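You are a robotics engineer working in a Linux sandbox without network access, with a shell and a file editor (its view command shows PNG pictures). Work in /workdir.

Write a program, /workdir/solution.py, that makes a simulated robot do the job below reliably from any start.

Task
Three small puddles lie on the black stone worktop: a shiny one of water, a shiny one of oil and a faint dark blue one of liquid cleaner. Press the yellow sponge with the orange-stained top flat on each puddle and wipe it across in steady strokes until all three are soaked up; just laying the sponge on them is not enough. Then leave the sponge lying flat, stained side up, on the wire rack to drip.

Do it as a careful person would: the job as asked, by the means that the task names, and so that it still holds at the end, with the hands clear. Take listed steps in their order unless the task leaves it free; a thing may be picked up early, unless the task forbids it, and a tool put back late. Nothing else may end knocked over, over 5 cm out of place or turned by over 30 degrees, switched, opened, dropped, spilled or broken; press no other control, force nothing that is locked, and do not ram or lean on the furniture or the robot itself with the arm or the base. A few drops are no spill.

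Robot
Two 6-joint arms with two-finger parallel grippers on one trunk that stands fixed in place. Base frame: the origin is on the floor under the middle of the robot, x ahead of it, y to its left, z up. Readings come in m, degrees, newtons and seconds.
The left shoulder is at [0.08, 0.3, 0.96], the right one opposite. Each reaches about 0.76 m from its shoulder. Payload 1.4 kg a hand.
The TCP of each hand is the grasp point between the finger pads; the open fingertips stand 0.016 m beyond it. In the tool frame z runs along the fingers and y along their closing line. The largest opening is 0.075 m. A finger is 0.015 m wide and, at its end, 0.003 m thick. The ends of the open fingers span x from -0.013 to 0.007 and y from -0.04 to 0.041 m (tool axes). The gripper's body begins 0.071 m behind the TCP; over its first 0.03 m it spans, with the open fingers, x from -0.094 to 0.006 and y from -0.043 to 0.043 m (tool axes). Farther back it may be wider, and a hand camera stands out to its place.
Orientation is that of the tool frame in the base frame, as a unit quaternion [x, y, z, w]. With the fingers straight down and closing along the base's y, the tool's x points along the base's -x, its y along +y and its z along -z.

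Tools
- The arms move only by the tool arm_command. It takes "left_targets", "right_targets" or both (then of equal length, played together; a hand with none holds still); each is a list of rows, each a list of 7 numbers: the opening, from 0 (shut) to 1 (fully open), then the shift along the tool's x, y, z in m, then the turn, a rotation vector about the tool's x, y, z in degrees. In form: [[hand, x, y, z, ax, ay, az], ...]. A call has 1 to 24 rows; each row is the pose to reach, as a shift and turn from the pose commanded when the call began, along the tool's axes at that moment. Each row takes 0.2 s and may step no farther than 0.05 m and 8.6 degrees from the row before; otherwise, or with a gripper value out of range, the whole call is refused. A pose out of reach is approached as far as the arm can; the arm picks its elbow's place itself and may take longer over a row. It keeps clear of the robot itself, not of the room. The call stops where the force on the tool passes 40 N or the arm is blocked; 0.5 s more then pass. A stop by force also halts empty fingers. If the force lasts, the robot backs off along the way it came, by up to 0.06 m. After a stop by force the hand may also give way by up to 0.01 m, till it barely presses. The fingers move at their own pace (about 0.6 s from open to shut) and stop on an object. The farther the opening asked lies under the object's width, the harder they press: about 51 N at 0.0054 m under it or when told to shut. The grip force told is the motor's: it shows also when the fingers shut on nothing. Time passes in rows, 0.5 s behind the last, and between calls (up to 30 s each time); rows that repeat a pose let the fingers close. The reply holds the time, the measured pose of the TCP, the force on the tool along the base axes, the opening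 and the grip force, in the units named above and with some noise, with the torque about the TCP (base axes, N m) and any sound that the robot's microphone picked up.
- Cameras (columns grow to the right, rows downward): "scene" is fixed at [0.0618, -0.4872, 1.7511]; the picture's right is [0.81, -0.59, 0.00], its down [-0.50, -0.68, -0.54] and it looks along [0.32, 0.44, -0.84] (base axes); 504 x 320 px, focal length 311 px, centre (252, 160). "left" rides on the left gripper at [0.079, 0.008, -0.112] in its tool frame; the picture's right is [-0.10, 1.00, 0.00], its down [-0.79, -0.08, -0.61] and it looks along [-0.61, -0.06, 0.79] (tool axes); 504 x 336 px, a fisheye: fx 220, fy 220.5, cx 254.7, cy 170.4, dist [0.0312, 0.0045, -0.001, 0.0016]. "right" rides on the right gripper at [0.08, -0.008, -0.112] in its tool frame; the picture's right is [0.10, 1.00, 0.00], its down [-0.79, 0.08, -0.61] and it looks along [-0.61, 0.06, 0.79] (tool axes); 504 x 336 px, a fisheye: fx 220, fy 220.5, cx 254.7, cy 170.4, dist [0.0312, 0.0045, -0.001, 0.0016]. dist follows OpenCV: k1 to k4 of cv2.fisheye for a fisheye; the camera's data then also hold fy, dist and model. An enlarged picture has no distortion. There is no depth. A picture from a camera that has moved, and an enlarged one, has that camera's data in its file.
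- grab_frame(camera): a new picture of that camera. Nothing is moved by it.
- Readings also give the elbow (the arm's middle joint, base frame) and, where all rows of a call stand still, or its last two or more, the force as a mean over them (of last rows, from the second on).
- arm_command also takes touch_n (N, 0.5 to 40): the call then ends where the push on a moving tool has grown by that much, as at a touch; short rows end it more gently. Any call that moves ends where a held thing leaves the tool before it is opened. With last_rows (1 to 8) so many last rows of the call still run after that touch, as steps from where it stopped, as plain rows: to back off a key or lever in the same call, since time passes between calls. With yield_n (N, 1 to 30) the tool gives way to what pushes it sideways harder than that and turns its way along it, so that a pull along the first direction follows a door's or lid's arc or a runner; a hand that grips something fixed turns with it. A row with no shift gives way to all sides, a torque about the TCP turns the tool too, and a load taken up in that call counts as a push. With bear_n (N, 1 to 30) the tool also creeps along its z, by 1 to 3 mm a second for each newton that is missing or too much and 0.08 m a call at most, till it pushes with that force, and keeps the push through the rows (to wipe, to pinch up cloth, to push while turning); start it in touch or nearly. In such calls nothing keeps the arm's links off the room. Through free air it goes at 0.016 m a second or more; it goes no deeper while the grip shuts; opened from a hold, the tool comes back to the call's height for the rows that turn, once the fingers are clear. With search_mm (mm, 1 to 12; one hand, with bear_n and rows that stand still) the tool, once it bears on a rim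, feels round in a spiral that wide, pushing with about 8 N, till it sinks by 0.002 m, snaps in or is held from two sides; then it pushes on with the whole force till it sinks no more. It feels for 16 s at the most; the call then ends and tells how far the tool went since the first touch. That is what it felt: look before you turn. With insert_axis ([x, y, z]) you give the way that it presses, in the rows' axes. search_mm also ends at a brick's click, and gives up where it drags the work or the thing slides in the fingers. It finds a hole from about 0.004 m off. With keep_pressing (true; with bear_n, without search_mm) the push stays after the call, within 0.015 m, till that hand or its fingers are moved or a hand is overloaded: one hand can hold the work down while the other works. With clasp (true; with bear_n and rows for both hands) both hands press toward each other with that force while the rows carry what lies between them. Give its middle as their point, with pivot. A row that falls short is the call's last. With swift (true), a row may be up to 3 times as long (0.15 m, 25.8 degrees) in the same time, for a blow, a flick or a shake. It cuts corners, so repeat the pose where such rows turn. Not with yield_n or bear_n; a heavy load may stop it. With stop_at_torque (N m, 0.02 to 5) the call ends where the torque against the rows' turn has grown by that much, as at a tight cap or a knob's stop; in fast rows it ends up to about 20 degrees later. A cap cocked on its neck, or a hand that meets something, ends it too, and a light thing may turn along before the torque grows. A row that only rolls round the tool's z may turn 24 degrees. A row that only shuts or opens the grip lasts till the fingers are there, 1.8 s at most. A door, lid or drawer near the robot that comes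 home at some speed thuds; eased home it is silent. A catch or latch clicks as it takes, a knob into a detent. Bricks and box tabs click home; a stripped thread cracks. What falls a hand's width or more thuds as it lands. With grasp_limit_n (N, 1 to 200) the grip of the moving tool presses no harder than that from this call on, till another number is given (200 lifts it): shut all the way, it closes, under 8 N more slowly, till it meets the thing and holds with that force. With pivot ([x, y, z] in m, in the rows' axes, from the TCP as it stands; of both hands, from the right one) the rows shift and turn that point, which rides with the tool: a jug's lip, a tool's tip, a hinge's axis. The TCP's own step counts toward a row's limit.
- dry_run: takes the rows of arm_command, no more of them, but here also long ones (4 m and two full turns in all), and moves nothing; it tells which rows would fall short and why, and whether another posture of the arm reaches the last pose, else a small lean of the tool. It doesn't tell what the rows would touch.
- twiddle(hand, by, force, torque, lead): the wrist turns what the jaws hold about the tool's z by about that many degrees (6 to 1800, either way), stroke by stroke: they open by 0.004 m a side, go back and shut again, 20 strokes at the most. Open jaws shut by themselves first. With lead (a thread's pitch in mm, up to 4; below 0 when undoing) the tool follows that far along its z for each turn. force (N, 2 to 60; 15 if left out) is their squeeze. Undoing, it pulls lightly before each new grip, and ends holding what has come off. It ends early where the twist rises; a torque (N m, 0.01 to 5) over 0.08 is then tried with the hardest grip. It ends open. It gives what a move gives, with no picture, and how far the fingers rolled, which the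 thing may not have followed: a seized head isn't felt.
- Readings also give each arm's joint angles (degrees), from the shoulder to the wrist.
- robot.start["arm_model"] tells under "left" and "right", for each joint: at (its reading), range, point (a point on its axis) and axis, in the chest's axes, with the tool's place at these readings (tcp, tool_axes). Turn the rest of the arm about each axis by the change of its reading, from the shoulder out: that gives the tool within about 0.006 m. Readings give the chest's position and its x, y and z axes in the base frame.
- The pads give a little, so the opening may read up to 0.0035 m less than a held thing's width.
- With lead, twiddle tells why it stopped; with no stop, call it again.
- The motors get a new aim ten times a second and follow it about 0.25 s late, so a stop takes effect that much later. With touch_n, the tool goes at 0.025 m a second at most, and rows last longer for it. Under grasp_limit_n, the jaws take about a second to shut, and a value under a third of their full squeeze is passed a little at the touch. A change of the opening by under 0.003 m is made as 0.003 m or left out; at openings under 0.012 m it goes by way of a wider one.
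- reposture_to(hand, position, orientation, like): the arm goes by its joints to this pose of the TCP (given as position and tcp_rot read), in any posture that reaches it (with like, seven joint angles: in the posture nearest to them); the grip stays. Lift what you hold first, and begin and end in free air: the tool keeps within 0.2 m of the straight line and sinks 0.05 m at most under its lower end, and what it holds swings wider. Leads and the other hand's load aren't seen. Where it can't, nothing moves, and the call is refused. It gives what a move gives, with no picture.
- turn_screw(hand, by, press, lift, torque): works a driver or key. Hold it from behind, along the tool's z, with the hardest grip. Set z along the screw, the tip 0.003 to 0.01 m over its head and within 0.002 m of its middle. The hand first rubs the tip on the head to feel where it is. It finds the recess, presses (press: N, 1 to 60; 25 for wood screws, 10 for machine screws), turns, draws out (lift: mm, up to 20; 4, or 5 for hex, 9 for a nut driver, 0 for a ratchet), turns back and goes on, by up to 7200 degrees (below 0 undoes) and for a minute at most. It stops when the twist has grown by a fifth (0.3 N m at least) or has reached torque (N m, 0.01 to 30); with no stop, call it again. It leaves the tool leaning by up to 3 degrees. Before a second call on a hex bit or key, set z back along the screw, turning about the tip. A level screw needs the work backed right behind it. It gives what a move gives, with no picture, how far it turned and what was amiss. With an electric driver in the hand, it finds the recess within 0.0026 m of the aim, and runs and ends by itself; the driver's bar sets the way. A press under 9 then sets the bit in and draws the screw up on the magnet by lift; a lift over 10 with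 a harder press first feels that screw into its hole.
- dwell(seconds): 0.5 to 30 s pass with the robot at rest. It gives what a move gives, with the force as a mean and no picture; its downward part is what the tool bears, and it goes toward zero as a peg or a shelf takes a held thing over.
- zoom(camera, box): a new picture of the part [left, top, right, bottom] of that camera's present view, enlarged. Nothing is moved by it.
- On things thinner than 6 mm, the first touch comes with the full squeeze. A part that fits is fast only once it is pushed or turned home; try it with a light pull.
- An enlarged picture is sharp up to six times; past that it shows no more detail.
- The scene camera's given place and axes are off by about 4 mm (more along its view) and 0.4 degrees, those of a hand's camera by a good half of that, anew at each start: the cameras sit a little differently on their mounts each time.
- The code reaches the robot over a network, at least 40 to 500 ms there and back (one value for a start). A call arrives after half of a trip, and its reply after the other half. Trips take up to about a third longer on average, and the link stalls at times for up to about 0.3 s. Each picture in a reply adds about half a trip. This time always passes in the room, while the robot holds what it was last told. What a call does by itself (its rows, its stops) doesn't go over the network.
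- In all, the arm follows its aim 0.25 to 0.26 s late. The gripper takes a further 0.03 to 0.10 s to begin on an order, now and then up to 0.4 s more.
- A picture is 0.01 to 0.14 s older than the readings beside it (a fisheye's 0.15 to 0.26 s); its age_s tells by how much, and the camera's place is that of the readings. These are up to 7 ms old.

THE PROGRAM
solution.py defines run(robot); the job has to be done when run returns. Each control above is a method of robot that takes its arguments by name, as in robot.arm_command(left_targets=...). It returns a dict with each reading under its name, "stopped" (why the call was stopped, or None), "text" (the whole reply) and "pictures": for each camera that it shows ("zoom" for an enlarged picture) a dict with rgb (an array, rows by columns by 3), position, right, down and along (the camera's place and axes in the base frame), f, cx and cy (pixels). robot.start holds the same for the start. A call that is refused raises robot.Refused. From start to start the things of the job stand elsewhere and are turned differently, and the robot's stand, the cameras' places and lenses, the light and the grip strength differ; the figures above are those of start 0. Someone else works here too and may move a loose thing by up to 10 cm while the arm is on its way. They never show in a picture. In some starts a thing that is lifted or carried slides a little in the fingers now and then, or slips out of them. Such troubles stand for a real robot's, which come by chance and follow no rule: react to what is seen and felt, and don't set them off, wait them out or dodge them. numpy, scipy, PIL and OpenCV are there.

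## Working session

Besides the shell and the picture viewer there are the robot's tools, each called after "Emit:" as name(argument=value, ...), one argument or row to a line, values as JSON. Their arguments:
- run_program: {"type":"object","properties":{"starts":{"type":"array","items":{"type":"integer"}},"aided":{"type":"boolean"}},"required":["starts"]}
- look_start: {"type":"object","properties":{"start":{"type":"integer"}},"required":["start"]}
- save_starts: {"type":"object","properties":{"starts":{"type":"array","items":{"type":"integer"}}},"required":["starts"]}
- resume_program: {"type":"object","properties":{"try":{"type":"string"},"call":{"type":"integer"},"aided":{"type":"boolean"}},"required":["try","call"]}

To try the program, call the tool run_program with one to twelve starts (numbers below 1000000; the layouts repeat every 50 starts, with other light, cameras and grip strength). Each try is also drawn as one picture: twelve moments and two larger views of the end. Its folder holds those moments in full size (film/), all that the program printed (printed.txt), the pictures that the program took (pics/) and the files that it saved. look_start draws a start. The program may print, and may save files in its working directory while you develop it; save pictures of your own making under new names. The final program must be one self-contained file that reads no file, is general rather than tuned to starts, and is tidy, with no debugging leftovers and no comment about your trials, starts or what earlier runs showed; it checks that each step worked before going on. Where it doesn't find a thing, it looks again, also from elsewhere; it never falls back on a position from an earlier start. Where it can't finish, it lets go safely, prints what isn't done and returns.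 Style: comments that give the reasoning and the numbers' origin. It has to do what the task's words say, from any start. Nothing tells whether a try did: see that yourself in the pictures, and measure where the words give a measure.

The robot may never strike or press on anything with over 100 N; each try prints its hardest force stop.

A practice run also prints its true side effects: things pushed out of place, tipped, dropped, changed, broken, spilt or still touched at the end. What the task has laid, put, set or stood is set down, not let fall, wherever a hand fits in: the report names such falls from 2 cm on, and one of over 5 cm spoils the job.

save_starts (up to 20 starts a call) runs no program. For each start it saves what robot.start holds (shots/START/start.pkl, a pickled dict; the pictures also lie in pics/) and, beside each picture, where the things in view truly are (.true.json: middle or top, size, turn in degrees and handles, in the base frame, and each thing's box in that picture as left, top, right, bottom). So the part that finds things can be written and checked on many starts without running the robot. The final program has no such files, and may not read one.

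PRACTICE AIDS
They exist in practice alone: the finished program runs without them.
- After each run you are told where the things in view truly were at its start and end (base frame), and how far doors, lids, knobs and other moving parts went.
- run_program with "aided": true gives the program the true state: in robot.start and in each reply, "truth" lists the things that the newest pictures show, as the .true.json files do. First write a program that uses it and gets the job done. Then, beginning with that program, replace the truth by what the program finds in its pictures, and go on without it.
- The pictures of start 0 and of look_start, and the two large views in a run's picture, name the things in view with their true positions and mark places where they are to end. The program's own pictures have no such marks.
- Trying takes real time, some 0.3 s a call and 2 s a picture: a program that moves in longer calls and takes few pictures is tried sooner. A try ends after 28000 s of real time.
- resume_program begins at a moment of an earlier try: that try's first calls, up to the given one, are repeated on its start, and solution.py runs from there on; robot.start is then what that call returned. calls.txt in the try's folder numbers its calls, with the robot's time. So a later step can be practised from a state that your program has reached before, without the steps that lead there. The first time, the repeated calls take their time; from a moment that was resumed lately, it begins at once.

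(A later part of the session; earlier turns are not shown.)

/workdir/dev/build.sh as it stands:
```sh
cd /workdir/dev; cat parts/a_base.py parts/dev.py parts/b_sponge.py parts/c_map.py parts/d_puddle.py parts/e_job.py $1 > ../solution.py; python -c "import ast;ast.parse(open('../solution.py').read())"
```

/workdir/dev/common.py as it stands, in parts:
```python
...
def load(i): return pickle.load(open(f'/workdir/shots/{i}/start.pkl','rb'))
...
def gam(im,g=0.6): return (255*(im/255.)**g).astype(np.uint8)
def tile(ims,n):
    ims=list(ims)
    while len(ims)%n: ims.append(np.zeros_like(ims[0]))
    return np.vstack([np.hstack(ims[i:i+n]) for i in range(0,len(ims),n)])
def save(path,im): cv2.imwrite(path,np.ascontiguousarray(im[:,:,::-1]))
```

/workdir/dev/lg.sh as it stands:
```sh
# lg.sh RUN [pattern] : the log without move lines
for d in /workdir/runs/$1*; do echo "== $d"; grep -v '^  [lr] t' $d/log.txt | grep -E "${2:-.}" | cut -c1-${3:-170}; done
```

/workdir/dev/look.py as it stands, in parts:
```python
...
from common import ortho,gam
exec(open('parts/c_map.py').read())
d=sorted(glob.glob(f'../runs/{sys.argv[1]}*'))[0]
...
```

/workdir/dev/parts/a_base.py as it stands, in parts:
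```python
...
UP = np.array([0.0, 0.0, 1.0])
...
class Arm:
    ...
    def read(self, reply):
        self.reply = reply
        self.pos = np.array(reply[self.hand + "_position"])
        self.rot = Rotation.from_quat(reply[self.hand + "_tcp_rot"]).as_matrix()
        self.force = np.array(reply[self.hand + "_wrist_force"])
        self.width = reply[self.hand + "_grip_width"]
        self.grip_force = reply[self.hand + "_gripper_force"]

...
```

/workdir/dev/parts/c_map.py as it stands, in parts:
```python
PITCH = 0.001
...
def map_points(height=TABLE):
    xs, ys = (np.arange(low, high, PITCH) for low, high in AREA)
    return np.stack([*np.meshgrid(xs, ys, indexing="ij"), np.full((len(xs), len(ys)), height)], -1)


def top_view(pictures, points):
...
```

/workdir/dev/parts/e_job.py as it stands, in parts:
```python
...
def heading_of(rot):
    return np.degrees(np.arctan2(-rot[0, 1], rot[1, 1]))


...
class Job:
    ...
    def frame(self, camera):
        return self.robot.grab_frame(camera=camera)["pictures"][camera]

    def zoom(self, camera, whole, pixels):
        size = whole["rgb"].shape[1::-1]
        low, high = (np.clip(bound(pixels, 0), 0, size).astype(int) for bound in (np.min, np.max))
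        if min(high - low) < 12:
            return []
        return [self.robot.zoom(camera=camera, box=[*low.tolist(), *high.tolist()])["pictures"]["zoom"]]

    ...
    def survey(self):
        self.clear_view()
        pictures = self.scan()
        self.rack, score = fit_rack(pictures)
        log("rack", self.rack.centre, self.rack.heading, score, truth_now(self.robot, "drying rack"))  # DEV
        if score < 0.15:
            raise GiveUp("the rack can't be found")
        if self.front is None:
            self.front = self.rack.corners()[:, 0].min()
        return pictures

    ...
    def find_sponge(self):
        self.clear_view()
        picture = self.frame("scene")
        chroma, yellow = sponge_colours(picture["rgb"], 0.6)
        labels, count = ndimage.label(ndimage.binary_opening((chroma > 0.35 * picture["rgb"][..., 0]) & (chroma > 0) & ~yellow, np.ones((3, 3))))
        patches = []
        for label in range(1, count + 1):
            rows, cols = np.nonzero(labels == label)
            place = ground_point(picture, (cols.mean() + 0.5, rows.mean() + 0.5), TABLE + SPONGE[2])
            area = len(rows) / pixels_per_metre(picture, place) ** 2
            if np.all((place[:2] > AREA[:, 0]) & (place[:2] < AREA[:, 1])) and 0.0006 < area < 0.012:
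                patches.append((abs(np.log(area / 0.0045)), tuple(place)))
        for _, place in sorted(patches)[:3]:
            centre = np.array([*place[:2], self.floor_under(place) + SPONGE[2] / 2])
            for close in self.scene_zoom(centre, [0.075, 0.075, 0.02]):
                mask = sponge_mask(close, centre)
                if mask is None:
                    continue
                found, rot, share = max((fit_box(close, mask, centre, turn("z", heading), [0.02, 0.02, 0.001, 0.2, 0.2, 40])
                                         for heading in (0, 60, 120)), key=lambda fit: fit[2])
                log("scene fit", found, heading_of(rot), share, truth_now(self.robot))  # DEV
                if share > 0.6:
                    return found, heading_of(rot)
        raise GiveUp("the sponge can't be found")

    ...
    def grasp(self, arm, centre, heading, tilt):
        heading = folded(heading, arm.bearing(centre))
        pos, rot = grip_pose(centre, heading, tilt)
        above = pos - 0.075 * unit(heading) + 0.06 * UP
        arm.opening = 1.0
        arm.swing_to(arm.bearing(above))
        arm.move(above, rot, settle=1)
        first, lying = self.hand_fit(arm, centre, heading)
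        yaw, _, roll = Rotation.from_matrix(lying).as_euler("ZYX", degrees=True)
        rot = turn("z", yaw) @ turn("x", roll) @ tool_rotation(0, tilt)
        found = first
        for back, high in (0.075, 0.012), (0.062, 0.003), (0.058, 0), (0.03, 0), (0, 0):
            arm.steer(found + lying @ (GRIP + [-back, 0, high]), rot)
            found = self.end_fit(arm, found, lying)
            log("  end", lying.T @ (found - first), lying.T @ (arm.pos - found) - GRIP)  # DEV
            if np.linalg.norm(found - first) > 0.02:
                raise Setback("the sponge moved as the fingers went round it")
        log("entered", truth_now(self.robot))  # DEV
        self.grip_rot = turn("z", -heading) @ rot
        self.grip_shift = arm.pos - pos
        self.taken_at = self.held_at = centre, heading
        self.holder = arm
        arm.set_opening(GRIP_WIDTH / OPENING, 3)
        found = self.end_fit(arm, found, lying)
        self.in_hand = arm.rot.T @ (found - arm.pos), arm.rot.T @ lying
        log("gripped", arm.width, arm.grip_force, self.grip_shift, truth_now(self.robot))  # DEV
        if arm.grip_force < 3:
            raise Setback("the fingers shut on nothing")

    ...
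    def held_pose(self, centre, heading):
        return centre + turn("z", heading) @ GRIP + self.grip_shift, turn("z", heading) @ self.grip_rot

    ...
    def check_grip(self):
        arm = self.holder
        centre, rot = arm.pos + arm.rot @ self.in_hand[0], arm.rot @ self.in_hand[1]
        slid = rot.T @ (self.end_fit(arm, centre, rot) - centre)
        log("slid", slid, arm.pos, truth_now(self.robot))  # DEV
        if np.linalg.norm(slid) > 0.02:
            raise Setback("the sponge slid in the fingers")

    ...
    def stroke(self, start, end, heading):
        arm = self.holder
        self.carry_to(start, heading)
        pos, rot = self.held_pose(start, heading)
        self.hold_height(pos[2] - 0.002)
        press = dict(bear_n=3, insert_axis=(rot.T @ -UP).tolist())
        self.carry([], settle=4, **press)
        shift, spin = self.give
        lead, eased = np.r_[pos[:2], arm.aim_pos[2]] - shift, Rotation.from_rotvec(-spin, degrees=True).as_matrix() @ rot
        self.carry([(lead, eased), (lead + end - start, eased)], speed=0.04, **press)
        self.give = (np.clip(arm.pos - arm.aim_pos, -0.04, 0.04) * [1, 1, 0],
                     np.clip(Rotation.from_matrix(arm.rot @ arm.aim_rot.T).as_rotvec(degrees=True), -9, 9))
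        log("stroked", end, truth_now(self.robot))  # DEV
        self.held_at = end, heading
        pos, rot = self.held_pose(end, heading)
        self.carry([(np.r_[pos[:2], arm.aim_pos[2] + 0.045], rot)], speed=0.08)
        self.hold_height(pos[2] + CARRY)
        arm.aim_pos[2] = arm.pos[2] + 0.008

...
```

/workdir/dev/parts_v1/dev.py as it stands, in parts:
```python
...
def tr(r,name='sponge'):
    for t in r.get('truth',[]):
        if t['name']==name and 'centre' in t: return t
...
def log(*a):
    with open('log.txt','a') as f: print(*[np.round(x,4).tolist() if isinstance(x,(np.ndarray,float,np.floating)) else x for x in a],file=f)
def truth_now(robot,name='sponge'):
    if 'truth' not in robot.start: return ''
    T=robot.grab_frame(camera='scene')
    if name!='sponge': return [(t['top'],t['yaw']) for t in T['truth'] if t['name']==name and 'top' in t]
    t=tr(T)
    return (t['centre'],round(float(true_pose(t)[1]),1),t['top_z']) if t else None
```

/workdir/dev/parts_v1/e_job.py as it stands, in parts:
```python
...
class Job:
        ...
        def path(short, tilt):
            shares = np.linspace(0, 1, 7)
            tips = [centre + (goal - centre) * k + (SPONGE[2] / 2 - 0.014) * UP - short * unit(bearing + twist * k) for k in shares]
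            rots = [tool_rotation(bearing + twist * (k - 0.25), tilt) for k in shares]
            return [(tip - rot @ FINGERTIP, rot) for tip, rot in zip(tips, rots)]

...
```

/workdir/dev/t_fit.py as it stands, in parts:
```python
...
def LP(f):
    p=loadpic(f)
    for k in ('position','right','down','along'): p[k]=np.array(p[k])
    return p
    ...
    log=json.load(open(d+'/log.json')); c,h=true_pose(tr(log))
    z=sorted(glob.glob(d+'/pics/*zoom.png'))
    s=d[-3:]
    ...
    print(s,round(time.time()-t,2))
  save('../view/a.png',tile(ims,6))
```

```bash
cd /workdir/dev; sh lg.sh 019_start27 . 130 | head -75; sh lg.sh 019_start40 'end|enter|grip|drag|relay|SET|flick|remains|inset|take|set down|puddle' 130
```

```text
== /workdir/runs/019_start27
rack [0.6038, 0.1581, 0.918] 0.2635999917984009 0.5511 [([0.6, 0.16, 0.918], 0.0)]
scene fit [0.5869, -0.0306, 0.9175] -1.1674 0.975 ([0.584, -0.033, 0.917], -1.3, 0.932)
aligned [-0.1641, -0.934, 1.3376] -0.09629999846220016 -0.030500000342726707
aligned [0.4721, -0.5671, 1.5126] -0.11240000277757645 -0.03310000151395798
aligned [1.2923, 1.15, -0.8509] -0.09629999846220016 -0.02410000003874302
puddle water [(1, 0.335, [0.446, -0.152], [0.076, 0.089]), (3, 0.365, [0.449, -0.153], [0.075, 0.087])]
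puddle oil [(0, 0.085, [0.45, -0.021], [0.07, 0.074]), (2, 0.08, [0.451, -0.024], [0.063, 0.081])]
puddle cleaner [(0, 0.346, [0.588, -0.146], [0.072, 0.095]), (1, 0.308, [0.588, -0.147], [0.077, 0.093])]
scene fit [0.5868, -0.0306, 0.9175] -1.2209 0.975 ([0.584, -0.033, 0.917], -1.3, 0.932)
take right [34, 36, 38, 40, 42, 44, 46] 40
hand fit [-0.0047, 0.0059, 0.0041] [0.7445, 0.5642, 1.4983] 0.9917 0.0023
  end [-0.0006, -0.0017, -0.0011] [-0.074, 0.0002, 0.0049]
  end [0.0006, -0.0039, -0.0017] [-0.062, 0.0029, 0.0063]
  end [0.0054, -0.0028, -0.003] [-0.0634, -0.0014, 0.0018]
  end [-0.0001, -0.0051, -0.0018] [-0.0255, 0.0026, -0.0017]
  end [0.0003, -0.0052, -0.0014] [-0.0004, -0.0003, -0.0046]
entered ([0.584, -0.033, 0.917], -1.3, 0.932)
gripped 0.035 10.9 [-0.0048, -0.0019, -0.0019] ([0.585, -0.033, 0.917], -0.7, 0.934)
slid [-0.0015, 0.0001, -0.0027] [0.5768, -0.0332, 0.9405] ([0.584, -0.034, 0.933], -0.7, 0.951)
stroked [0.4032, -0.1823, 0.917] ([0.403, -0.188, 0.917], 0.7, 0.934)
slid [-0.0004, 0.0001, -0.0046] [0.391, -0.1849, 0.9412] ([0.399, -0.187, 0.934], 0.7, 0.952)
stroked [0.403, -0.1543, 0.917] ([0.403, -0.157, 0.917], 0.7, 0.933)
slid [-0.0011, -0.0002, -0.0046] [0.3869, -0.1565, 0.9419] ([0.395, -0.16, 0.934], 0.0, 0.953)
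stroked [0.4029, -0.1263, 0.917] ([0.4, -0.132, 0.917], 0.7, 0.933)
slid [-0.0, 0.0005, -0.0045] [0.3859, -0.1281, 0.9413] ([0.395, -0.132, 0.934], 0.0, 0.953)
stroked [0.4041, -0.0532, 0.917] ([0.402, -0.061, 0.917], 0.7, 0.933)
slid [-0.0007, 0.0004, -0.004] [0.3843, -0.056, 0.9422] ([0.394, -0.06, 0.934], 0.7, 0.953)
stroked [0.404, -0.0322, 0.917] ([0.406, -0.04, 0.917], 0.0, 0.933)
slid [-0.0007, 0.0009, -0.0045] [0.3854, -0.0395, 0.9409] ([0.395, -0.044, 0.933], 0.0, 0.952)
stroked [0.4039, -0.0112, 0.917] ([0.406, -0.021, 0.917], 0.7, 0.933)
slid [-0.0007, 0.0007, -0.0042] [0.3841, -0.018, 0.945] ([0.394, -0.023, 0.937], 0.0, 0.956)
stroked [0.5421, -0.1813, 0.917] ([0.539, -0.196, 0.917], 2.1, 0.933)
slid [-0.0011, 0.0013, -0.0046] [0.5179, -0.1917, 0.9437] ([0.525, -0.194, 0.936], 0.0, 0.955)
stroked [0.542, -0.1606, 0.917] ([0.541, -0.167, 0.917], 0.7, 0.933)
slid [-0.0007, -0.0001, -0.0045] [0.5153, -0.1683, 0.9407] ([0.523, -0.17, 0.932], 0.7, 0.951)
stroked [0.5419, -0.1399, 0.917] ([0.538, -0.145, 0.917], 0.7, 0.933)
slid [-0.0004, 0.0011, -0.0034] [0.5127, -0.1495, 0.9416] ([0.52, -0.15, 0.934], 0.0, 0.953)
stroked [0.5418, -0.1193, 0.917] ([0.541, -0.125, 0.917], 0.7, 0.933)
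slid [-0.0007, -0.0001, -0.004] [0.5127, -0.1283, 0.9409] ([0.52, -0.131, 0.933], 0.0, 0.952)
stroked [0.4032, -0.1953, 0.917] ([0.402, -0.201, 0.917], 1.4, 0.933)
slid [0.0004, 0.0004, -0.0041] [0.3741, -0.2036, 0.941] ([0.382, -0.206, 0.934], 0.7, 0.952)
stroked [0.4031, -0.168, 0.917] ([0.401, -0.175, 0.917], 1.4, 0.933)
slid [-0.0, 0.0008, -0.0025] [0.3684, -0.1803, 0.9378] ([0.377, -0.183, 0.931], 0.7, 0.95)
stroked [0.403, -0.1406, 0.917] ([0.4, -0.148, 0.917], 0.7, 0.933)
slid [-0.0, 0.0005, -0.004] [0.3684, -0.1534, 0.9381] ([0.377, -0.157, 0.931], 0.7, 0.95)
stroked [0.4028, -0.1133, 0.917] ([0.401, -0.119, 0.917], 1.4, 0.933)
slid [0.0007, 0.0006, -0.0038] [0.3669, -0.1267, 0.9426] ([0.376, -0.131, 0.935], 0.0, 0.954)
stroked [0.4042, -0.0662, 0.917] ([0.404, -0.075, 0.917], 0.7, 0.933)
slid [-0.0, -0.0, -0.0042] [0.3707, -0.077, 0.9463] ([0.38, -0.081, 0.939], 0.7, 0.957)
stroked [0.4041, -0.0382, 0.917] ([0.406, -0.046, 0.917], 0.7, 0.933)
slid [-0.0, 0.0002, -0.004] [0.3675, -0.0531, 0.9415] ([0.377, -0.057, 0.934], 0.7, 0.953)
stroked [0.4039, -0.0102, 0.917] ([0.406, -0.018, 0.917], 0.7, 0.933)
slid [-0.0011, 0.0003, -0.0043] [0.3692, -0.0217, 0.9434] ([0.379, -0.027, 0.935], 1.4, 0.954)
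stroked [0.5422, -0.1943, 0.917] ([0.544, -0.204, 0.917], 2.0, 0.933)
slid [-0.0004, 0.0006, -0.0039] [0.5059, -0.2084, 0.9385] ([0.514, -0.208, 0.931], 1.4, 0.95)
stroked [0.542, -0.1649, 0.917] ([0.545, -0.171, 0.917], 0.7, 0.933)
slid [-0.0, 0.0003, -0.0042] [0.5005, -0.1792, 0.9427] ([0.508, -0.179, 0.935], 0.7, 0.954)
stroked [0.5419, -0.1356, 0.917] ([0.541, -0.141, 0.917], 0.7, 0.933)
slid [-0.0, -0.0, -0.003] [0.4978, -0.1502, 0.9431] ([0.506, -0.153, 0.936], 0.7, 0.955)
stroked [0.5418, -0.1063, 0.917] ([0.538, -0.112, 0.917], 0.7, 0.933)
slid [0.0004, 0.0004, -0.0039] [0.4999, -0.1218, 0.9371] ([0.509, -0.125, 0.93], 0.0, 0.948)
slid [0.0004, 0.0004, -0.0039] [0.541, -0.0447, 0.9436] ([0.551, -0.048, 0.936], 0.0, 0.954)
set down [0.5868, -0.0306, 0.9175] -1.2209 ([0.551, -0.048, 0.919], 0.0, 0.937)
rack [0.6038, 0.1581, 0.918] 0.26089999079704285 0.5516 [([0.6, 0.16, 0.918], 0.0)]
scene fit [0.5539, -0.0461, 0.9175] -0.6076 0.9833 ([0.551, -0.049, 0.917], -0.6, 0.932)
remains {'water': 0, 'oil': 0, 'cleaner': 0}
scene fit [0.554, -0.0461, 0.9175] -0.5644 0.9833 ([0.551, -0.049, 0.917], -0.6, 0.932)
take right [46] 46
hand fit [-0.0051, 0.006, 0.0039] [0.501, 0.7587, 1.5617] 0.9667 0.0018
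  end [0.002, -0.0038, -0.0019] [-0.0751, 0.0039, 0.0142]
  end [0.0044, -0.0035, -0.0023] [-0.0628, 0.0015, 0.0053]
  end [0.0062, -0.0022, -0.0028] [-0.0595, -0.0009, 0.0013]
  end [0.0021, -0.0048, -0.0025] [-0.0243, 0.0032, 0.003]
  end [0.0021, -0.0053, -0.0028] [0.0006, 0.0002, -0.0005]
== /workdir/runs/019_start40
puddle water [(0, 0.186, [0.449, -0.162], [0.075, 0.099]), (1, 0.351, [0.45, -0.162], [0.072, 0.083])]
puddle oil [(0, 0.085, [0.444, -0.042], [0.063, 0.069]), (1, 0.048, [0.449, -0.046], [0.061, 0.072])]
puddle cleaner [(0, 0.348, [0.59, -0.164], [0.075, 0.081]), (1, 0.269, [0.586, -0.158], [0.075, 0.089])]
take right [42, 44, 46] None
drag right [0.6375, -0.0476, 0.9181] 90.5276 [-0.0221, -0.006, -0.0011] -60.0
take right [42, 44, 46] 42
  end [-0.0, 0.004, -0.001] [-0.0763, -0.0032, 0.0067]
  end [-0.0, 0.0035, -0.0013] [-0.0615, -0.0002, 0.0063]
  end [0.0012, 0.0036, -0.0017] [-0.06, 0.0001, -0.001]
  end [-0.0025, 0.0013, -0.0007] [-0.0258, 0.0018, -0.0017]
  end [-0.0003, 0.0008, -0.0013] [-0.0019, 0.0001, 0.001]
entered ([0.617, -0.055, 0.917], 28.0, 0.932)
gripped 0.0326 10.1 [0.0009, 0.0173, -0.0002] ([0.619, -0.053, 0.918], 27.8, 0.936)
set down [0.6159, -0.0699, 0.9182] 28.2487 ([0.59, -0.06, 0.917], 26.9, 0.934)
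remains {'water': 0, 'oil': 95, 'cleaner': 0}
take left [34, 36, 38, 40, 42, 44, 46] None
relay [0.5282, -0.0756, 0.917] -17.9899
  end [-0.0013, 0.0009, -0.0004] [-0.0718, -0.0011, 0.0111]
  end [0.0005, 0.0001, -0.0013] [-0.0635, 0.0015, 0.0035]
  end [0.0011, -0.0005, -0.0015] [-0.0597, 0.0011, -0.0001]
  end [-0.0021, -0.0011, -0.0007] [-0.0253, -0.0002, -0.0055]
  end [-0.0006, -0.002, -0.001] [-0.0019, 0.0012, 0.0015]
entered ([0.59, -0.06, 0.917], 26.9, 0.932)
gripped 0.0341 9.0 [0.0007, 0.0183, 0.0002] ([0.592, -0.058, 0.918], 26.9, 0.936)
set down [0.5282, -0.0756, 0.917] -17.9899 ([0.531, -0.06, 0.918], -18.0, 0.936)
take left [34, 36, 38, 40, 42, 44, 46] 40
  end [0.0006, 0.0036, 0.0006] [-0.0732, -0.0041, 0.0133]
  end [0.0043, 0.0039, -0.0005] [-0.067, 0.0006, 0.0031]
  end [0.0067, 0.0041, -0.0013] [-0.0597, -0.0004, -0.0003]
  end [0.0013, 0.0034, 0.001] [-0.0241, 0.0006, -0.005]
  end [0.002, 0.0031, 0.0007] [-0.0016, -0.0002, 0.0036]
entered ([0.531, -0.06, 0.917], -18.2, 0.932)
gripped 0.0341 7.4 [0.0012, 0.0175, 0.0053] ([0.533, -0.062, 0.918], -18.0, 0.936)
set down [0.557, 0.1911, 0.935] 0 ([0.561, 0.206, 0.936], -0.7, 0.953)
inset 0.0533
```

```bash
cd /workdir/dev; python - <<'E'
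s=open('parts/e_job.py').read()
s=s.replace('''        return self.robot.grab_frame(camera=camera)["pictures"][camera]
''','''        self.last = self.robot.grab_frame(camera=camera); return self.last["pictures"][camera]  # DEV
        return self.robot.grab_frame(camera=camera)["pictures"][camera]
''')
s=s.replace('log("stroked", end, truth_now(self.robot))','log("stroked", end, arm.pos - self.held_pose(end, heading)[0])')
s=s.replace('log("slid", slid, arm.pos, truth_now(self.robot))','log("slid", slid, truth_of(self.last))')
s=s.replace('log("entered", truth_now(self.robot))','log("entered", truth_of(self.last))')
s=s.replace('self.grip_shift, truth_now(self.robot))','self.grip_shift, truth_of(self.last))')
s=s.replace('heading_of(rot), share, truth_now(self.robot))','heading_of(rot), share, truth_of(self.last))')
s=s.replace('''self.rack.heading, score, truth_now(self.robot, "drying rack"))''','''self.rack.heading, score)''')
s=s.replace('''        arm.aim_pos[2] = arm.pos[2] + 0.008''','''        arm.aim_pos = arm.pos + 0.008 * UP''')
open('parts/e_job.py','w').write(s)
s=open('parts/dev.py').read()
s=s.replace('''    t=tr(T)
    return''','''    return truth_of(T)
def truth_of(T):
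    t=tr(T)
    return''')
s=s.replace("print(*[np.round(x,4).tolist() if","print(*[np.round(np.asarray(x,float),4).tolist() if")
open('parts/dev.py','w').write(s)
E
sh build.sh
```

```text
(no output)
```

Emit:
run_program(
  starts=[201,203,206,208,211,246],
  aided=true,
)

```text
start 201: the program ran to its end; ended at 421 s after 333 calls; force stops 0; side effects: none; picture: runs/020_start201/film.png
truly, at the start (base frame, m): sponge middle [0.577, 0.0, 0.917]; drying rack top [0.6, 0.21, 0.918], turned 0.0 degrees; drying rack middle [0.6, 0.21, 0.909], turned 0.0 degrees; middle island unit drawer middle [0.567, -0.6, 0.768], slid to 0.0 (shut 0.0, open 0.475)
truly, at the end (base frame, m): sponge middle [0.513, 0.242, 0.935]; drying rack top [0.6, 0.21, 0.918], turned 0.0 degrees
truly, parts that move: middle island unit drawer slides from 0 (shut) to 475 (open) mm: 0 at the start, 0 to 0 on the way, 0 at the end; top left island unit drawer slides from 0 (shut) to 475 (open) mm: 0 at the start, 0 to 0 on the way, 0 at the end; second left island unit drawer slides from 0 (shut) to 475 (open) mm: 0 at the start, 0 to 0 on the way, 0 at the end; third left island unit drawer slides from 0 (shut) to 475 (open) mm: 0 at the start, 0 to 0 on the way, 0 at the end
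wet [] missing set()

start 203: the program ran to its end; ended at 392 s after 354 calls; force stops 0; side effects: none; picture: runs/020_start203/film.png
truly, at the start (base frame, m): sponge middle [0.646, -0.085, 0.917]; drying rack top [0.65, 0.11, 0.918], turned 0.0 degrees; drying rack middle [0.65, 0.11, 0.909], turned 0.0 degrees; top left island unit drawer middle [0.617, -0.09, 0.769], slid to 0.0 (shut 0.0, open 0.475)
truly, at the end (base frame, m): sponge middle [0.556, 0.071, 0.935]; drying rack top [0.65, 0.11, 0.918], turned 0.0 degrees
truly, parts that move: top left island unit drawer slides from 0 (shut) to 475 (open) mm: 0 at the start, 0 to 0 on the way, 0 at the end; second left island unit drawer slides from 0 (shut) to 475 (open) mm: 0 at the start, 0 to 0 on the way, 0 at the end; third left island unit drawer slides from 0 (shut) to 475 (open) mm: 0 at the start, 0 to 0 on the way, 0 at the end
wet [] missing set()

start 206: the program ran to its end; ended at 497 s after 394 calls; force stops 0; side effects: none; picture: runs/020_start206/film.png
truly, at the start (base frame, m): sponge middle [0.563, -0.037, 0.917]; drying rack top [0.599, 0.177, 0.918], turned 5.0 degrees; drying rack middle [0.599, 0.177, 0.909], turned 5.0 degrees
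truly, at the end (base frame, m): sponge middle [0.518, 0.135, 0.935]; drying rack top [0.599, 0.177, 0.918], turned 5.0 degrees
truly, parts that move: top left island unit drawer slides from 0 (shut) to 475 (open) mm: 0 at the start, 0 to 0 on the way, 0 at the end; second left island unit drawer slides from 0 (shut) to 475 (open) mm: 0 at the start, 0 to 0 on the way, 0 at the end; third left island unit drawer slides from 0 (shut) to 475 (open) mm: 0 at the start, 0 to 0 on the way, 0 at the end; middle island unit drawer slides from 0 (shut) to 475 (open) mm: 0 at the start, 0 to 0 on the way, 0 at the end
wet [] missing set()

start 208: the program ran to its end; ended at 438 s after 326 calls; force stops 0; side effects: none; picture: runs/020_start208/film.png
truly, at the start (base frame, m): sponge middle [0.622, -0.083, 0.917]; drying rack top [0.65, 0.11, 0.918], turned 0.0 degrees; drying rack middle [0.65, 0.11, 0.909], turned 0.0 degrees; top left island unit drawer middle [0.617, -0.09, 0.769], slid to 0.0 (shut 0.0, open 0.475)
truly, at the end (base frame, m): sponge middle [0.559, 0.074, 0.935]; drying rack top [0.65, 0.11, 0.918], turned 0.0 degrees
truly, parts that move: top left island unit drawer slides from 0 (shut) to 475 (open) mm: 0 at the start, 0 to 0 on the way, 0 at the end; second left island unit drawer slides from 0 (shut) to 475 (open) mm: 0 at the start, 0 to 0 on the way, 0 at the end; third left island unit drawer slides from 0 (shut) to 475 (open) mm: 0 at the start, 0 to 0 on the way, 0 at the end
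wet [] missing set()

start 211: the program ran to its end; ended at 338 s after 286 calls; force stops 0; side effects: none; picture: runs/020_start211/film.png
truly, at the start (base frame, m): sponge middle [0.584, -0.023, 0.917]; drying rack top [0.6, 0.16, 0.918], turned 0.0 degrees; drying rack middle [0.6, 0.16, 0.909], turned 0.0 degrees
truly, at the end (base frame, m): sponge middle [0.532, 0.13, 0.935]; drying rack top [0.6, 0.16, 0.918], turned 0.0 degrees
truly, parts that move: top left island unit drawer slides from 0 (shut) to 475 (open) mm: 0 at the start, 0 to 0 on the way, 0 at the end; second left island unit drawer slides from 0 (shut) to 475 (open) mm: 0 at the start, 0 to 0 on the way, 0 at the end; third left island unit drawer slides from 0 (shut) to 475 (open) mm: 0 at the start, 0 to 0 on the way, 0 at the end; middle island unit drawer slides from 0 (shut) to 475 (open) mm: 0 at the start, 0 to 0 on the way, 0 at the end
wet [] missing set()

start 246: the program ran to its end; ended at 481 s after 408 calls; force stops 0; side effects: none; picture: runs/020_start246/film.png
truly, at the start (base frame, m): sponge middle [0.651, 0.012, 0.917]; drying rack top [0.65, 0.21, 0.918], turned 0.0 degrees; drying rack middle [0.65, 0.21, 0.909], turned 0.0 degrees; top left island unit drawer middle [0.617, 0.01, 0.769], slid to 0.0 (shut 0.0, open 0.475); middle island unit drawer middle [0.617, -0.6, 0.768], slid to 0.0 (shut 0.0, open 0.475)
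truly, at the end (base frame, m): sponge middle [0.564, 0.253, 0.935]; drying rack top [0.65, 0.21, 0.918], turned 0.0 degrees
truly, parts that move: top left island unit drawer slides from 0 (shut) to 475 (open) mm: 0 at the start, 0 to 0 on the way, 0 at the end; middle island unit drawer slides from 0 (shut) to 475 (open) mm: 0 at the start, 0 to 0 on the way, 0 at the end; second left island unit drawer slides from 0 (shut) to 475 (open) mm: 0 at the start, 0 to 0 on the way, 0 at the end; third left island unit drawer slides from 0 (shut) to 475 (open) mm: 0 at the start, 0 to 0 on the way, 0 at the end
wet [] missing set()
```

```bash
cd /workdir/dev; sh lg.sh 020 'drag|relay|SET|flick|remains|inset|take|set down|puddle|^rack' 150
```

```text
== /workdir/runs/020_start201
rack [0.598, 0.218, 0.918] -0.423 0.5416
puddle water [(0, 0.345, [0.45, -0.152], [0.074, 0.088]), (1, 0.334, [0.451, -0.155], [0.075, 0.09])]
puddle oil [(0, 0.053, [0.453, -0.025], [0.07, 0.081]), (1, 0.057, [0.452, -0.028], [0.067, 0.072])]
puddle cleaner [(0, 0.358, [0.59, -0.149], [0.076, 0.091]), (1, 0.298, [0.592, -0.15], [0.077, 0.095])]
take right [40, 42, 44, 46] 42
set down [0.5757, 0.0114, 0.9171] 8.8886 ([0.584, 0.001, 0.917], 8.2, 0.935)
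rack [0.5979, 0.218, 0.918] -0.3859 0.5415
remains {'water': 0, 'oil': 0, 'cleaner': 0}
take left [34, 36, 38, 40, 42, 44, 46] 44
set down [0.5082, 0.2586, 0.935] 0 ([0.512, 0.243, 0.936], 0.0, 0.953)
rack [0.5985, 0.2169, 0.918] -0.5476 0.4126
inset 0.0558
== /workdir/runs/020_start203
rack [0.6559, 0.1134, 0.918] 0.3464 0.4894
puddle water [(0, 0.17, [0.452, -0.155], [0.074, 0.097]), (1, 0.2, [0.447, -0.164], [0.08, 0.1])]
puddle oil [(0, 0.073, [0.448, -0.038], [0.06, 0.066]), (1, 0.065, [0.451, -0.032], [0.063, 0.08])]
puddle cleaner [(0, 0.355, [0.591, -0.152], [0.075, 0.089]), (1, 0.282, [0.592, -0.151], [0.077, 0.095])]
take right [42, 44, 46] None
drag right [0.6527, -0.0828, 0.917] -1.2654 [-0.02, -0.02, -0.0] 0.0
take right [42, 44, 46] 42
set down [0.6281, -0.0986, 0.9171] -4.9594 ([0.625, -0.099, 0.917], -6.1, 0.934)
rack [0.6559, 0.1134, 0.918] 0.3349 0.49
remains {'water': 0, 'oil': 0, 'cleaner': 0}
take right [46] 46
set down [0.5561, 0.0728, 0.935] 20 ([0.556, 0.071, 0.935], 18.6, 0.951)
rack [0.656, 0.1133, 0.918] 0.2773 0.3894
inset 0.0406
== /workdir/runs/020_start206
rack [0.6038, 0.1765, 0.918] 4.4027 0.448
puddle water [(0, 0.321, [0.447, -0.168], [0.08, 0.088]), (1, 0.332, [0.448, -0.169], [0.086, 0.089])]
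puddle oil [(0, 0.076, [0.449, -0.041], [0.071, 0.079]), (1, 0.052, [0.451, -0.043], [0.066, 0.084])]
puddle cleaner [(0, 0.378, [0.588, -0.165], [0.075, 0.087]), (1, 0.284, [0.588, -0.164], [0.074, 0.094])]
take right [34, 36, 38, 40, 42, 44, 46] None
drag right [0.5661, -0.0339, 0.9178] 84.6036 [-0.002, 0.0056, -0.0008] -30.0
take right [34, 36, 38, 40, 42, 44, 46] 36
flicker ([0.398, -0.191, 0.924], 4.1, 0.943)
flicker ([0.397, -0.161, 0.924], 4.1, 0.943)
flicker ([0.396, -0.133, 0.923], 4.1, 0.943)
flicker ([0.402, -0.063, 0.921], 4.1, 0.94)
flicker ([0.399, -0.037, 0.92], 4.1, 0.94)
flicker ([0.399, -0.015, 0.923], 4.1, 0.943)
flicker ([0.538, -0.191, 0.919], 4.1, 0.938)
flicker ([0.536, -0.168, 0.92], 4.2, 0.94)
flicker ([0.539, -0.145, 0.923], 4.8, 0.942)
flicker ([0.535, -0.128, 0.928], 4.2, 0.947)
flicker ([0.4, -0.201, 0.921], 4.1, 0.941)
flicker ([0.401, -0.175, 0.922], 4.1, 0.942)
flicker ([0.398, -0.146, 0.922], 4.1, 0.942)
flicker ([0.395, -0.119, 0.923], 4.1, 0.942)
flicker ([0.403, -0.078, 0.922], 4.1, 0.942)
flicker ([0.4, -0.055, 0.921], 3.4, 0.941)
flicker ([0.4, -0.034, 0.921], 4.1, 0.941)
flicker ([0.397, -0.013, 0.921], 4.1, 0.941)
flicker ([0.542, -0.203, 0.922], 4.2, 0.941)
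flicker ([0.539, -0.173, 0.921], 4.1, 0.941)
flicker ([0.538, -0.143, 0.921], 4.1, 0.941)
flicker ([0.534, -0.113, 0.922], 4.1, 0.942)
set down [0.5679, -0.0359, 0.9177] 58.2462 ([0.564, -0.035, 0.918], 58.2, 0.935)
rack [0.6047, 0.1766, 0.918] 4.4274 0.448
remains {'water': 0, 'oil': 0, 'cleaner': 0}
take right [46] 46
set down [0.518, 0.1298, 0.935] 40 ([0.518, 0.134, 0.935], 39.2, 0.953)
rack [0.6039, 0.1765, 0.918] 4.3612 0.3345
inset 0.0457
== /workdir/runs/020_start208
rack [0.6601, 0.1082, 0.918] -1.4775 0.5531
puddle water [(0, 0.337, [0.446, -0.153], [0.078, 0.088]), (1, 0.231, [0.441, -0.155], [0.078, 0.09])]
puddle oil [(0, 0.085, [0.453, -0.027], [0.081, 0.079]), (1, 0.076, [0.449, -0.028], [0.078, 0.08])]
puddle cleaner [(0, 0.328, [0.587, -0.148], [0.075, 0.094]), (1, 0.262, [0.586, -0.149], [0.078, 0.094])]
take right [42, 44, 46] 44
set down [0.6307, -0.0824, 0.9171] -3.2592 ([0.628, -0.081, 0.917], -2.0, 0.934)
rack [0.6601, 0.1082, 0.918] -1.4977 0.5539
remains {'water': 0, 'oil': 0, 'cleaner': 0}
take right [46] 46
set down [0.5591, 0.0708, 0.935] 20 ([0.558, 0.073, 0.935], 20.2, 0.952)
rack [0.6603, 0.1081, 0.918] -1.6266 0.4457
inset 0.0445
== /workdir/runs/020_start211
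rack [0.6011, 0.158, 0.918] -0.2455 0.5513
puddle water [(0, 0.35, [0.45, -0.151], [0.074, 0.088]), (1, 0.343, [0.45, -0.152], [0.075, 0.088])]
puddle oil [(0, 0.056, [0.453, -0.026], [0.066, 0.082]), (1, 0.052, [0.453, -0.028], [0.066, 0.079])]
puddle cleaner [(0, 0.33, [0.591, -0.146], [0.075, 0.094]), (1, 0.299, [0.591, -0.146], [0.076, 0.094])]
take right [34, 36, 38, 40, 42, 44, 46] None
drag right [0.5863, -0.0207, 0.9171] -9.3488 [0.0017, -0.0227, -0.0001] 15.0
take right [34, 36, 38, 40, 42, 44, 46] 38
set down [0.5835, -0.0321, 0.9171] 5.1029 ([0.587, -0.037, 0.918], 4.0, 0.935)
rack [0.6012, 0.159, 0.918] -0.2659 0.5506
remains {'water': 0, 'oil': 0, 'cleaner': 0}
take right [46] 46
set down [0.5211, 0.1293, 0.935] 40 ([0.53, 0.127, 0.936], 39.7, 0.954)
rack [0.6017, 0.1589, 0.918] -0.4428 0.4434
inset 0.048
== /workdir/runs/020_start246
rack [0.6461, 0.2035, 0.918] -0.4762 0.4797
puddle water [(0, 0.222, [0.447, -0.158], [0.075, 0.098]), (1, 0.343, [0.45, -0.16], [0.076, 0.084])]
puddle oil [(0, 0.139, [0.445, -0.037], [0.063, 0.069]), (1, 0.051, [0.448, -0.045], [0.06, 0.069])]
puddle cleaner [(0, 0.364, [0.588, -0.159], [0.075, 0.085]), (1, 0.299, [0.583, -0.157], [0.074, 0.088])]
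take right [46] None
drag right [0.6456, 0.0035, 0.9174] 9.4379 [-0.0381, -0.0232, -0.0004] 15.0
take right [46] 46
set down [0.6024, -0.0226, 0.9175] 24.016 ([0.613, -0.009, 0.918], 23.8, 0.936)
rack [0.6453, 0.2045, 0.918] -0.5205 0.4814
remains {'water': 0, 'oil': 94, 'cleaner': 0}
take left [34, 36, 38, 40, 42, 44, 46] None
relay [0.5683, -0.0174, 0.917] -6.1823
set down [0.5683, -0.0174, 0.917] -6.1823 ([0.579, -0.009, 0.917], -6.9, 0.934)
take left [34, 36, 38, 40, 42, 44, 46] 44
flicker ([0.576, -0.004, 0.951], -2.8, 0.971)
set down [0.5556, 0.2453, 0.935] 0 ([0.563, 0.253, 0.937], -1.4, 0.957)
rack [0.6457, 0.2044, 0.918] -0.6586 0.3741
inset 0.0554
```

```bash
cd /workdir/dev; cat > ends.py <<'E'
# ends.py RUNPREFIX [cols] : ortho view of the last survey of each run (puddle area + rack)
from t_fit import *
import sys,re,os
from common import gam
exec(open('parts/c_map.py').read())
ims=[]
for d in sorted(g for a in sys.argv[1].split(',') for g in glob.glob(f'../runs/{a}*')):
    z=sorted(glob.glob(d+'/pics/*zoom.png'),key=lambda f:int(os.path.basename(f).split('_')[0])); n=[int(os.path.basename(f).split('_')[0]) for f in z]
    runs=[i for i in range(len(n)-4) if n[i+4]-n[i]==4 and (i==0 or n[i]-n[i-1]>1)]
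    i=runs[-1]; fs=[f for f,k in zip(z[i:i+6],n[i:i+6]) if k-n[i]<6]
    s=int(d.split('start')[1]); T=json.load(open(f'../shots/{s%50}/pics/000_scene.true.json'))['things']; rk=[t for t in T if 'rack' in t['name']][0]['top']
    AREA=np.array([[rk[0]-0.28,rk[0]+0.1],[rk[1]-0.42,rk[1]+0.14]]); PITCH=0.001
    im,ok=top_view([LP(f) for f in fs],map_points())
    v=np.ascontiguousarray(gam(np.clip(im*1.5,0,255),0.8)[::-1,::-1])[:378,:558].copy(); cv2.putText(v,str(s),(3,14),0,0.5,(255,255,0),1); ims.append(v)
save('../view/a.png',tile(ims,int(sys.argv[2]) if len(sys.argv)>2 else 3))
E
python ends.py 020; sh lg.sh 020_start206 'slid|gripped|stroked' | head -12;  grep -m2 -B3 flicker ../runs/020_start206/log.txt | cut -c1-220; for r in ../runs/020*; do python - $r <<'E'
import sys,re,numpy as np
L=open(sys.argv[1]+'/log.txt').read()
f=lambda p:np.array([eval(m) for m in re.findall(p,L)])*1000
s=f(r'slid (\[.*?\])'); k=f(r'stroked \[.*?\] (\[.*?\])'); e=f(r'end \[.*?\] (\[.*?\])')[4::5]
print(sys.argv[1][-3:],'slid',s.min(0),s.max(0),'stroke',k.min(0),k.max(0),'entry',e.tolist(),re.findall(r'gripped \S+ (\S+)',L))
E
done
```

```text
== /workdir/runs/020_start206
gripped 0.0341 8.4 [-0.0028, -0.0043, 0.0009] ([0.565, -0.038, 0.918], 58.2, 0.935)
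slid [-0.0003, -0.0004, -0.0023] ([0.562, -0.039, 0.93], 58.8, 0.95)
stroked [0.4061, -0.1853, 0.917] [0.0001, -0.0004, -0.0033]
slid [0.0007, -0.0002, -0.0036] ([0.398, -0.191, 0.924], 4.1, 0.943)
slid [0.0007, -0.0004, -0.0039] ([0.404, -0.189, 0.934], 4.1, 0.954)
stroked [0.4038, -0.1564, 0.917] [0.0001, 0.0012, -0.0034]
slid [0.001, -0.0008, -0.0031] ([0.397, -0.161, 0.924], 4.2, 0.943)
slid [0.0017, -0.001, -0.0042] ([0.4, -0.159, 0.933], 4.2, 0.953)
stroked [0.4016, -0.1275, 0.917] [0.0005, 0.0007, -0.0032]
slid [0.0014, -0.0006, -0.004] ([0.396, -0.133, 0.923], 4.1, 0.943)
slid [0.0007, -0.0002, -0.0044] ([0.399, -0.131, 0.934], 4.1, 0.954)
  r t=84.0 p=[0.398, -0.19, 0.924] off=[30, 8, 4] rot=[2, -8, 0] tilt=37 hd=6 F=[5.2, 0.2, 4.0] w=0.0341 gf=8.9
stroked [0.4061, -0.1853, 0.917] [0.0001, -0.0004, -0.0033]
  r t=86.2 p=[0.392, -0.192, 0.936] off=[-6, -2, -28] rot=[0, 1, 0] tilt=35 hd=6 F=[0.1, -1.0, -0.1] w=0.0341 gf=7.5 STOP stopped in row 4 (right hand): the held thing left the tool; the commanded pose is now the measure
flicker ([0.398, -0.191, 0.924], 4.1, 0.943)
--
  r t=99.0 p=[0.396, -0.16, 0.924] off=[30, 9, -7] rot=[3, -8, 0] tilt=36 hd=7 F=[5.2, 0.8, 5.2] w=0.0341 gf=8.7
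stroked [0.4038, -0.1564, 0.917] [0.0001, 0.0012, -0.0034]
  r t=100.6 p=[0.391, -0.162, 0.936] off=[-5, -1, -39] rot=[0, 1, 0] tilt=35 hd=7 F=[2.6, -0.1, -1.3] w=0.0341 gf=7.8 STOP stopped in row 4 (right hand): the held thing left the tool; the commanded pose is now the measur
flicker ([0.397, -0.161, 0.924], 4.1, 0.943)
201 slid [ 0.7 -1.5 -5.9] [ 2.9 -0.   0.6] stroke [-3.4 -6.7 -2.2] [ 7.   2.9 -0.4] entry [[0.5, 1.0, -1.8], [1.6, -1.1, 0.4]] ['8.1', '8.6']
203 slid [-1.4 -0.3 -5.4] [ 1.5  1.3 -0.6] stroke [-2.7 -6.5 -2.3] [ 4.4  3.6 -0.6] entry [[0.3, 2.4, 1.2], [-1.8, 1.2, 1.1]] ['7.5', '8.6']
206 slid [-0.3 -1.  -4.5] [ 2.8  0.3 -2.3] stroke [-3.8 -6.6 -4.1] [ 5.2  4.  -2.3] entry [[0.7, 0.7, 0.4], [0.1, 2.1, -1.0]] ['8.4', '8.9']
208 slid [-0.4 -0.5 -5.5] [ 2.6  1.2 -3.4] stroke [-8.1 -9.7 -2.8] [ 7.2  3.3 -1. ] entry [[1.2, 0.6, 0.0], [1.3, 0.1, -2.0]] ['8.6', '10.0']
211 slid [ -4.2  -0.4 -10.6] [ 3.1  1.1 -1.6] stroke [-5.5 -9.1 -3.4] [ 6.9  3.4 -1.4] entry [[-6.8999999999999995, -1.3, 4.8], [0.6, -0.0, 2.0]] ['6.0', '7.1']
246 slid [ 0.  -1.6 -6.2] [ 3.   0.7 -2.4] stroke [-6.1 -6.2 -3.3] [15.5  4.6  1.7] entry [[0.2, -1.3, -1.0], [-1.9, -1.1, -9.700000000000001], [0.8, 0.6, 0.4]] ['8.7', '11.0', '7.8']
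```

View /workdir/view/a.png

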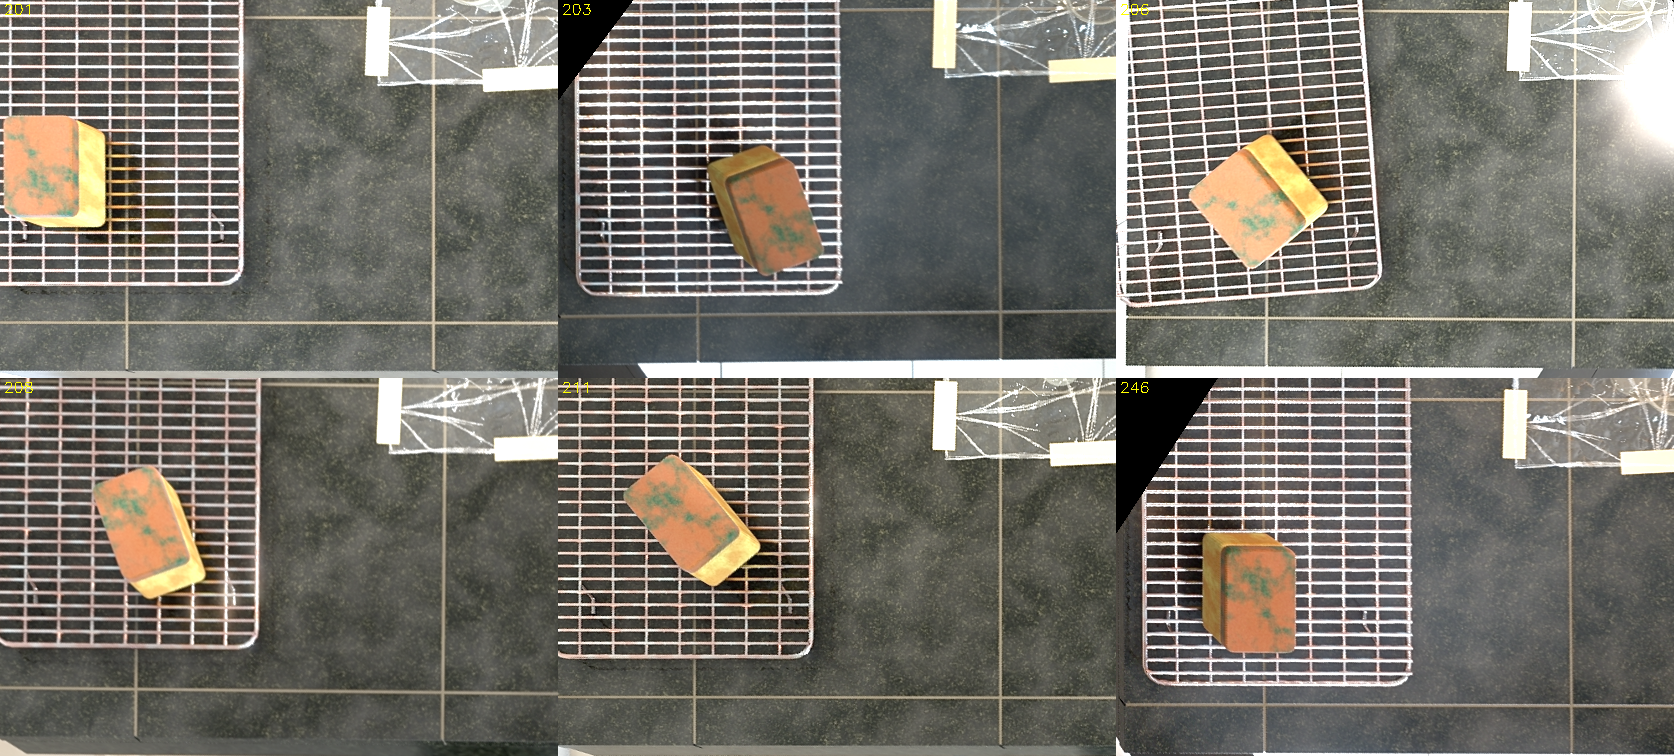

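```bash
cd /workdir/dev; grep -B16 -m2 '^entered' ../runs/020_start246/log.txt | tail -17 | cut -c1-130;  grep -B16 -m1 '^entered' ../runs/020_start211/log.txt | tail -17 | cut -c1-130
```

```text
relay [0.5683, -0.0174, 0.917] -6.1823
  r t=402.5 p=[0.308, -0.17, 1.036] off=[0, -1, -4] rot=[0, 0, 0] tilt=12 hd=28 F=[-2.7, -1.0, -2.9] w=0.0749 gf=0.1
  r t=404.8 p=[0.534, -0.051, 0.983] off=[-1, -2, -4] rot=[0, 0, 0] tilt=42 hd=24 F=[-3.8, -2.7, -1.5] w=0.0749 gf=0.1
hand fit [0.008, 0.002, -0.0109] [-0.501, 4.1994, -0.1036] 0.9917 0.0004
  r t=407.1 p=[0.548, -0.044, 0.941] off=[2, 2, 4] rot=[1, 0, 0] tilt=43 hd=24 F=[-0.6, -0.9, 1.0] w=0.0749 gf=0.1
  r t=408.2 p=[0.544, -0.047, 0.929] off=[2, 2, 0] rot=[0, 0, 0] tilt=42 hd=24 F=[1.5, 0.2, 1.4] w=0.0749 gf=0.1
  end [0.0027, 0.0004, -0.0004] [-0.0778, 0.0001, 0.0078]
  r t=409.7 p=[0.557, -0.04, 0.924] off=[1, 2, 1] rot=[0, 0, 0] tilt=42 hd=24 F=[-6.1, -2.9, -0.6] w=0.0749 gf=0.1
  end [0.0052, 0.0, 0.0002] [-0.0653, 0.001, 0.0033]
  r t=411.0 p=[0.564, -0.039, 0.921] off=[1, 2, 1] rot=[0, 0, 0] tilt=42 hd=24 F=[-5.7, -3.0, -0.7] w=0.0749 gf=0.1
  end [0.004, -0.0001, 0.0003] [-0.0568, 0.0, 0.0005]
  r t=412.7 p=[0.588, -0.029, 0.92] off=[0, 2, 3] rot=[0, -1, 0] tilt=43 hd=24 F=[-6.7, -2.8, -1.3] w=0.0749 gf=0.0
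  end [0.0055, 0.0002, 0.0021] [-0.0326, -0.0007, -0.0005]
  r t=414.4 p=[0.618, -0.013, 0.924] off=[1, 4, 9] rot=[1, -1, 0] tilt=43 hd=24 F=[4.7, 3.1, 2.1] w=0.0749 gf=0.0
  r t=415.5 p=[0.616, -0.017, 0.91] off=[0, 2, 1] rot=[0, -1, 0] tilt=43 hd=24 F=[1.0, 0.3, 1.0] w=0.0749 gf=0.0
  end [0.0059, 0.0003, 0.0043] [-0.0019, -0.0011, -0.0097]
entered ([0.614, -0.009, 0.917], 23.4, 0.932)
hand fit [-0.0003, 0.0073, 0.012] [0.309, -0.7492, 0.7789] 0.9833 0.0004
  r t=46.3 p=[0.508, -0.032, 0.956] off=[1, 0, 7] rot=[0, -1, 0] tilt=39 hd=6 F=[0.1, 0.3, 2.2] w=0.075 gf=0.0
  r t=47.3 p=[0.503, -0.034, 0.94] off=[0, -1, -2] rot=[0, 0, 0] tilt=38 hd=6 F=[3.6, 2.7, 1.1] w=0.075 gf=0.1
  end [-0.0025, -0.0006, -0.001] [-0.0735, -0.0002, 0.0036]
  r t=48.4 p=[0.513, -0.03, 0.948] off=[-1, 2, 6] rot=[0, -1, 0] tilt=39 hd=6 F=[-4.7, -2.4, -0.8] w=0.075 gf=0.0
  r t=49.4 p=[0.515, -0.034, 0.94] off=[0, 1, 7] rot=[0, -1, 0] tilt=39 hd=6 F=[0.6, 0.1, 1.5] w=0.075 gf=0.1
  end [-0.0019, -0.0027, -0.0017] [-0.0618, 0.0011, 0.0049]
  r t=50.5 p=[0.517, -0.034, 0.936] off=[-2, 1, 7] rot=[0, 0, 0] tilt=38 hd=6 F=[-1.6, -0.7, 1.1] w=0.075 gf=0.1
  r t=51.5 p=[0.518, -0.035, 0.933] off=[-3, 0, 4] rot=[0, 0, 0] tilt=38 hd=6 F=[-4.8, -2.9, -1.1] w=0.075 gf=0.1
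  end [0.0004, -0.0026, -0.0031] [-0.0617, -0.0009, -0.0011]
  r t=53.0 p=[0.553, -0.03, 0.936] off=[0, 1, 5] rot=[0, -1, 0] tilt=39 hd=6 F=[-11.1, -6.6, -3.2] w=0.075 gf=0.0
  r t=54.0 p=[0.55, -0.032, 0.928] off=[1, 1, -2] rot=[0, 0, 0] tilt=38 hd=6 F=[3.3, 2.5, 0.9] w=0.075 gf=0.0
  end [-0.0086, -0.0047, 0.0] [-0.0207, 0.0018, -0.0102]
  r t=55.3 p=[0.569, -0.032, 0.945] off=[-1, 0, 5] rot=[0, -1, 0] tilt=39 hd=6 F=[-7.8, -3.8, -2.0] w=0.075 gf=0.2
  r t=56.4 p=[0.569, -0.031, 0.94] off=[-2, 0, 7] rot=[0, -1, 0] tilt=39 hd=6 F=[-6.2, -3.6, 0.1] w=0.075 gf=0.0
  end [-0.0026, -0.0031, -0.0025] [-0.0069, -0.0013, 0.0048]
entered ([0.581, -0.034, 0.917], 5.8, 0.932)
```

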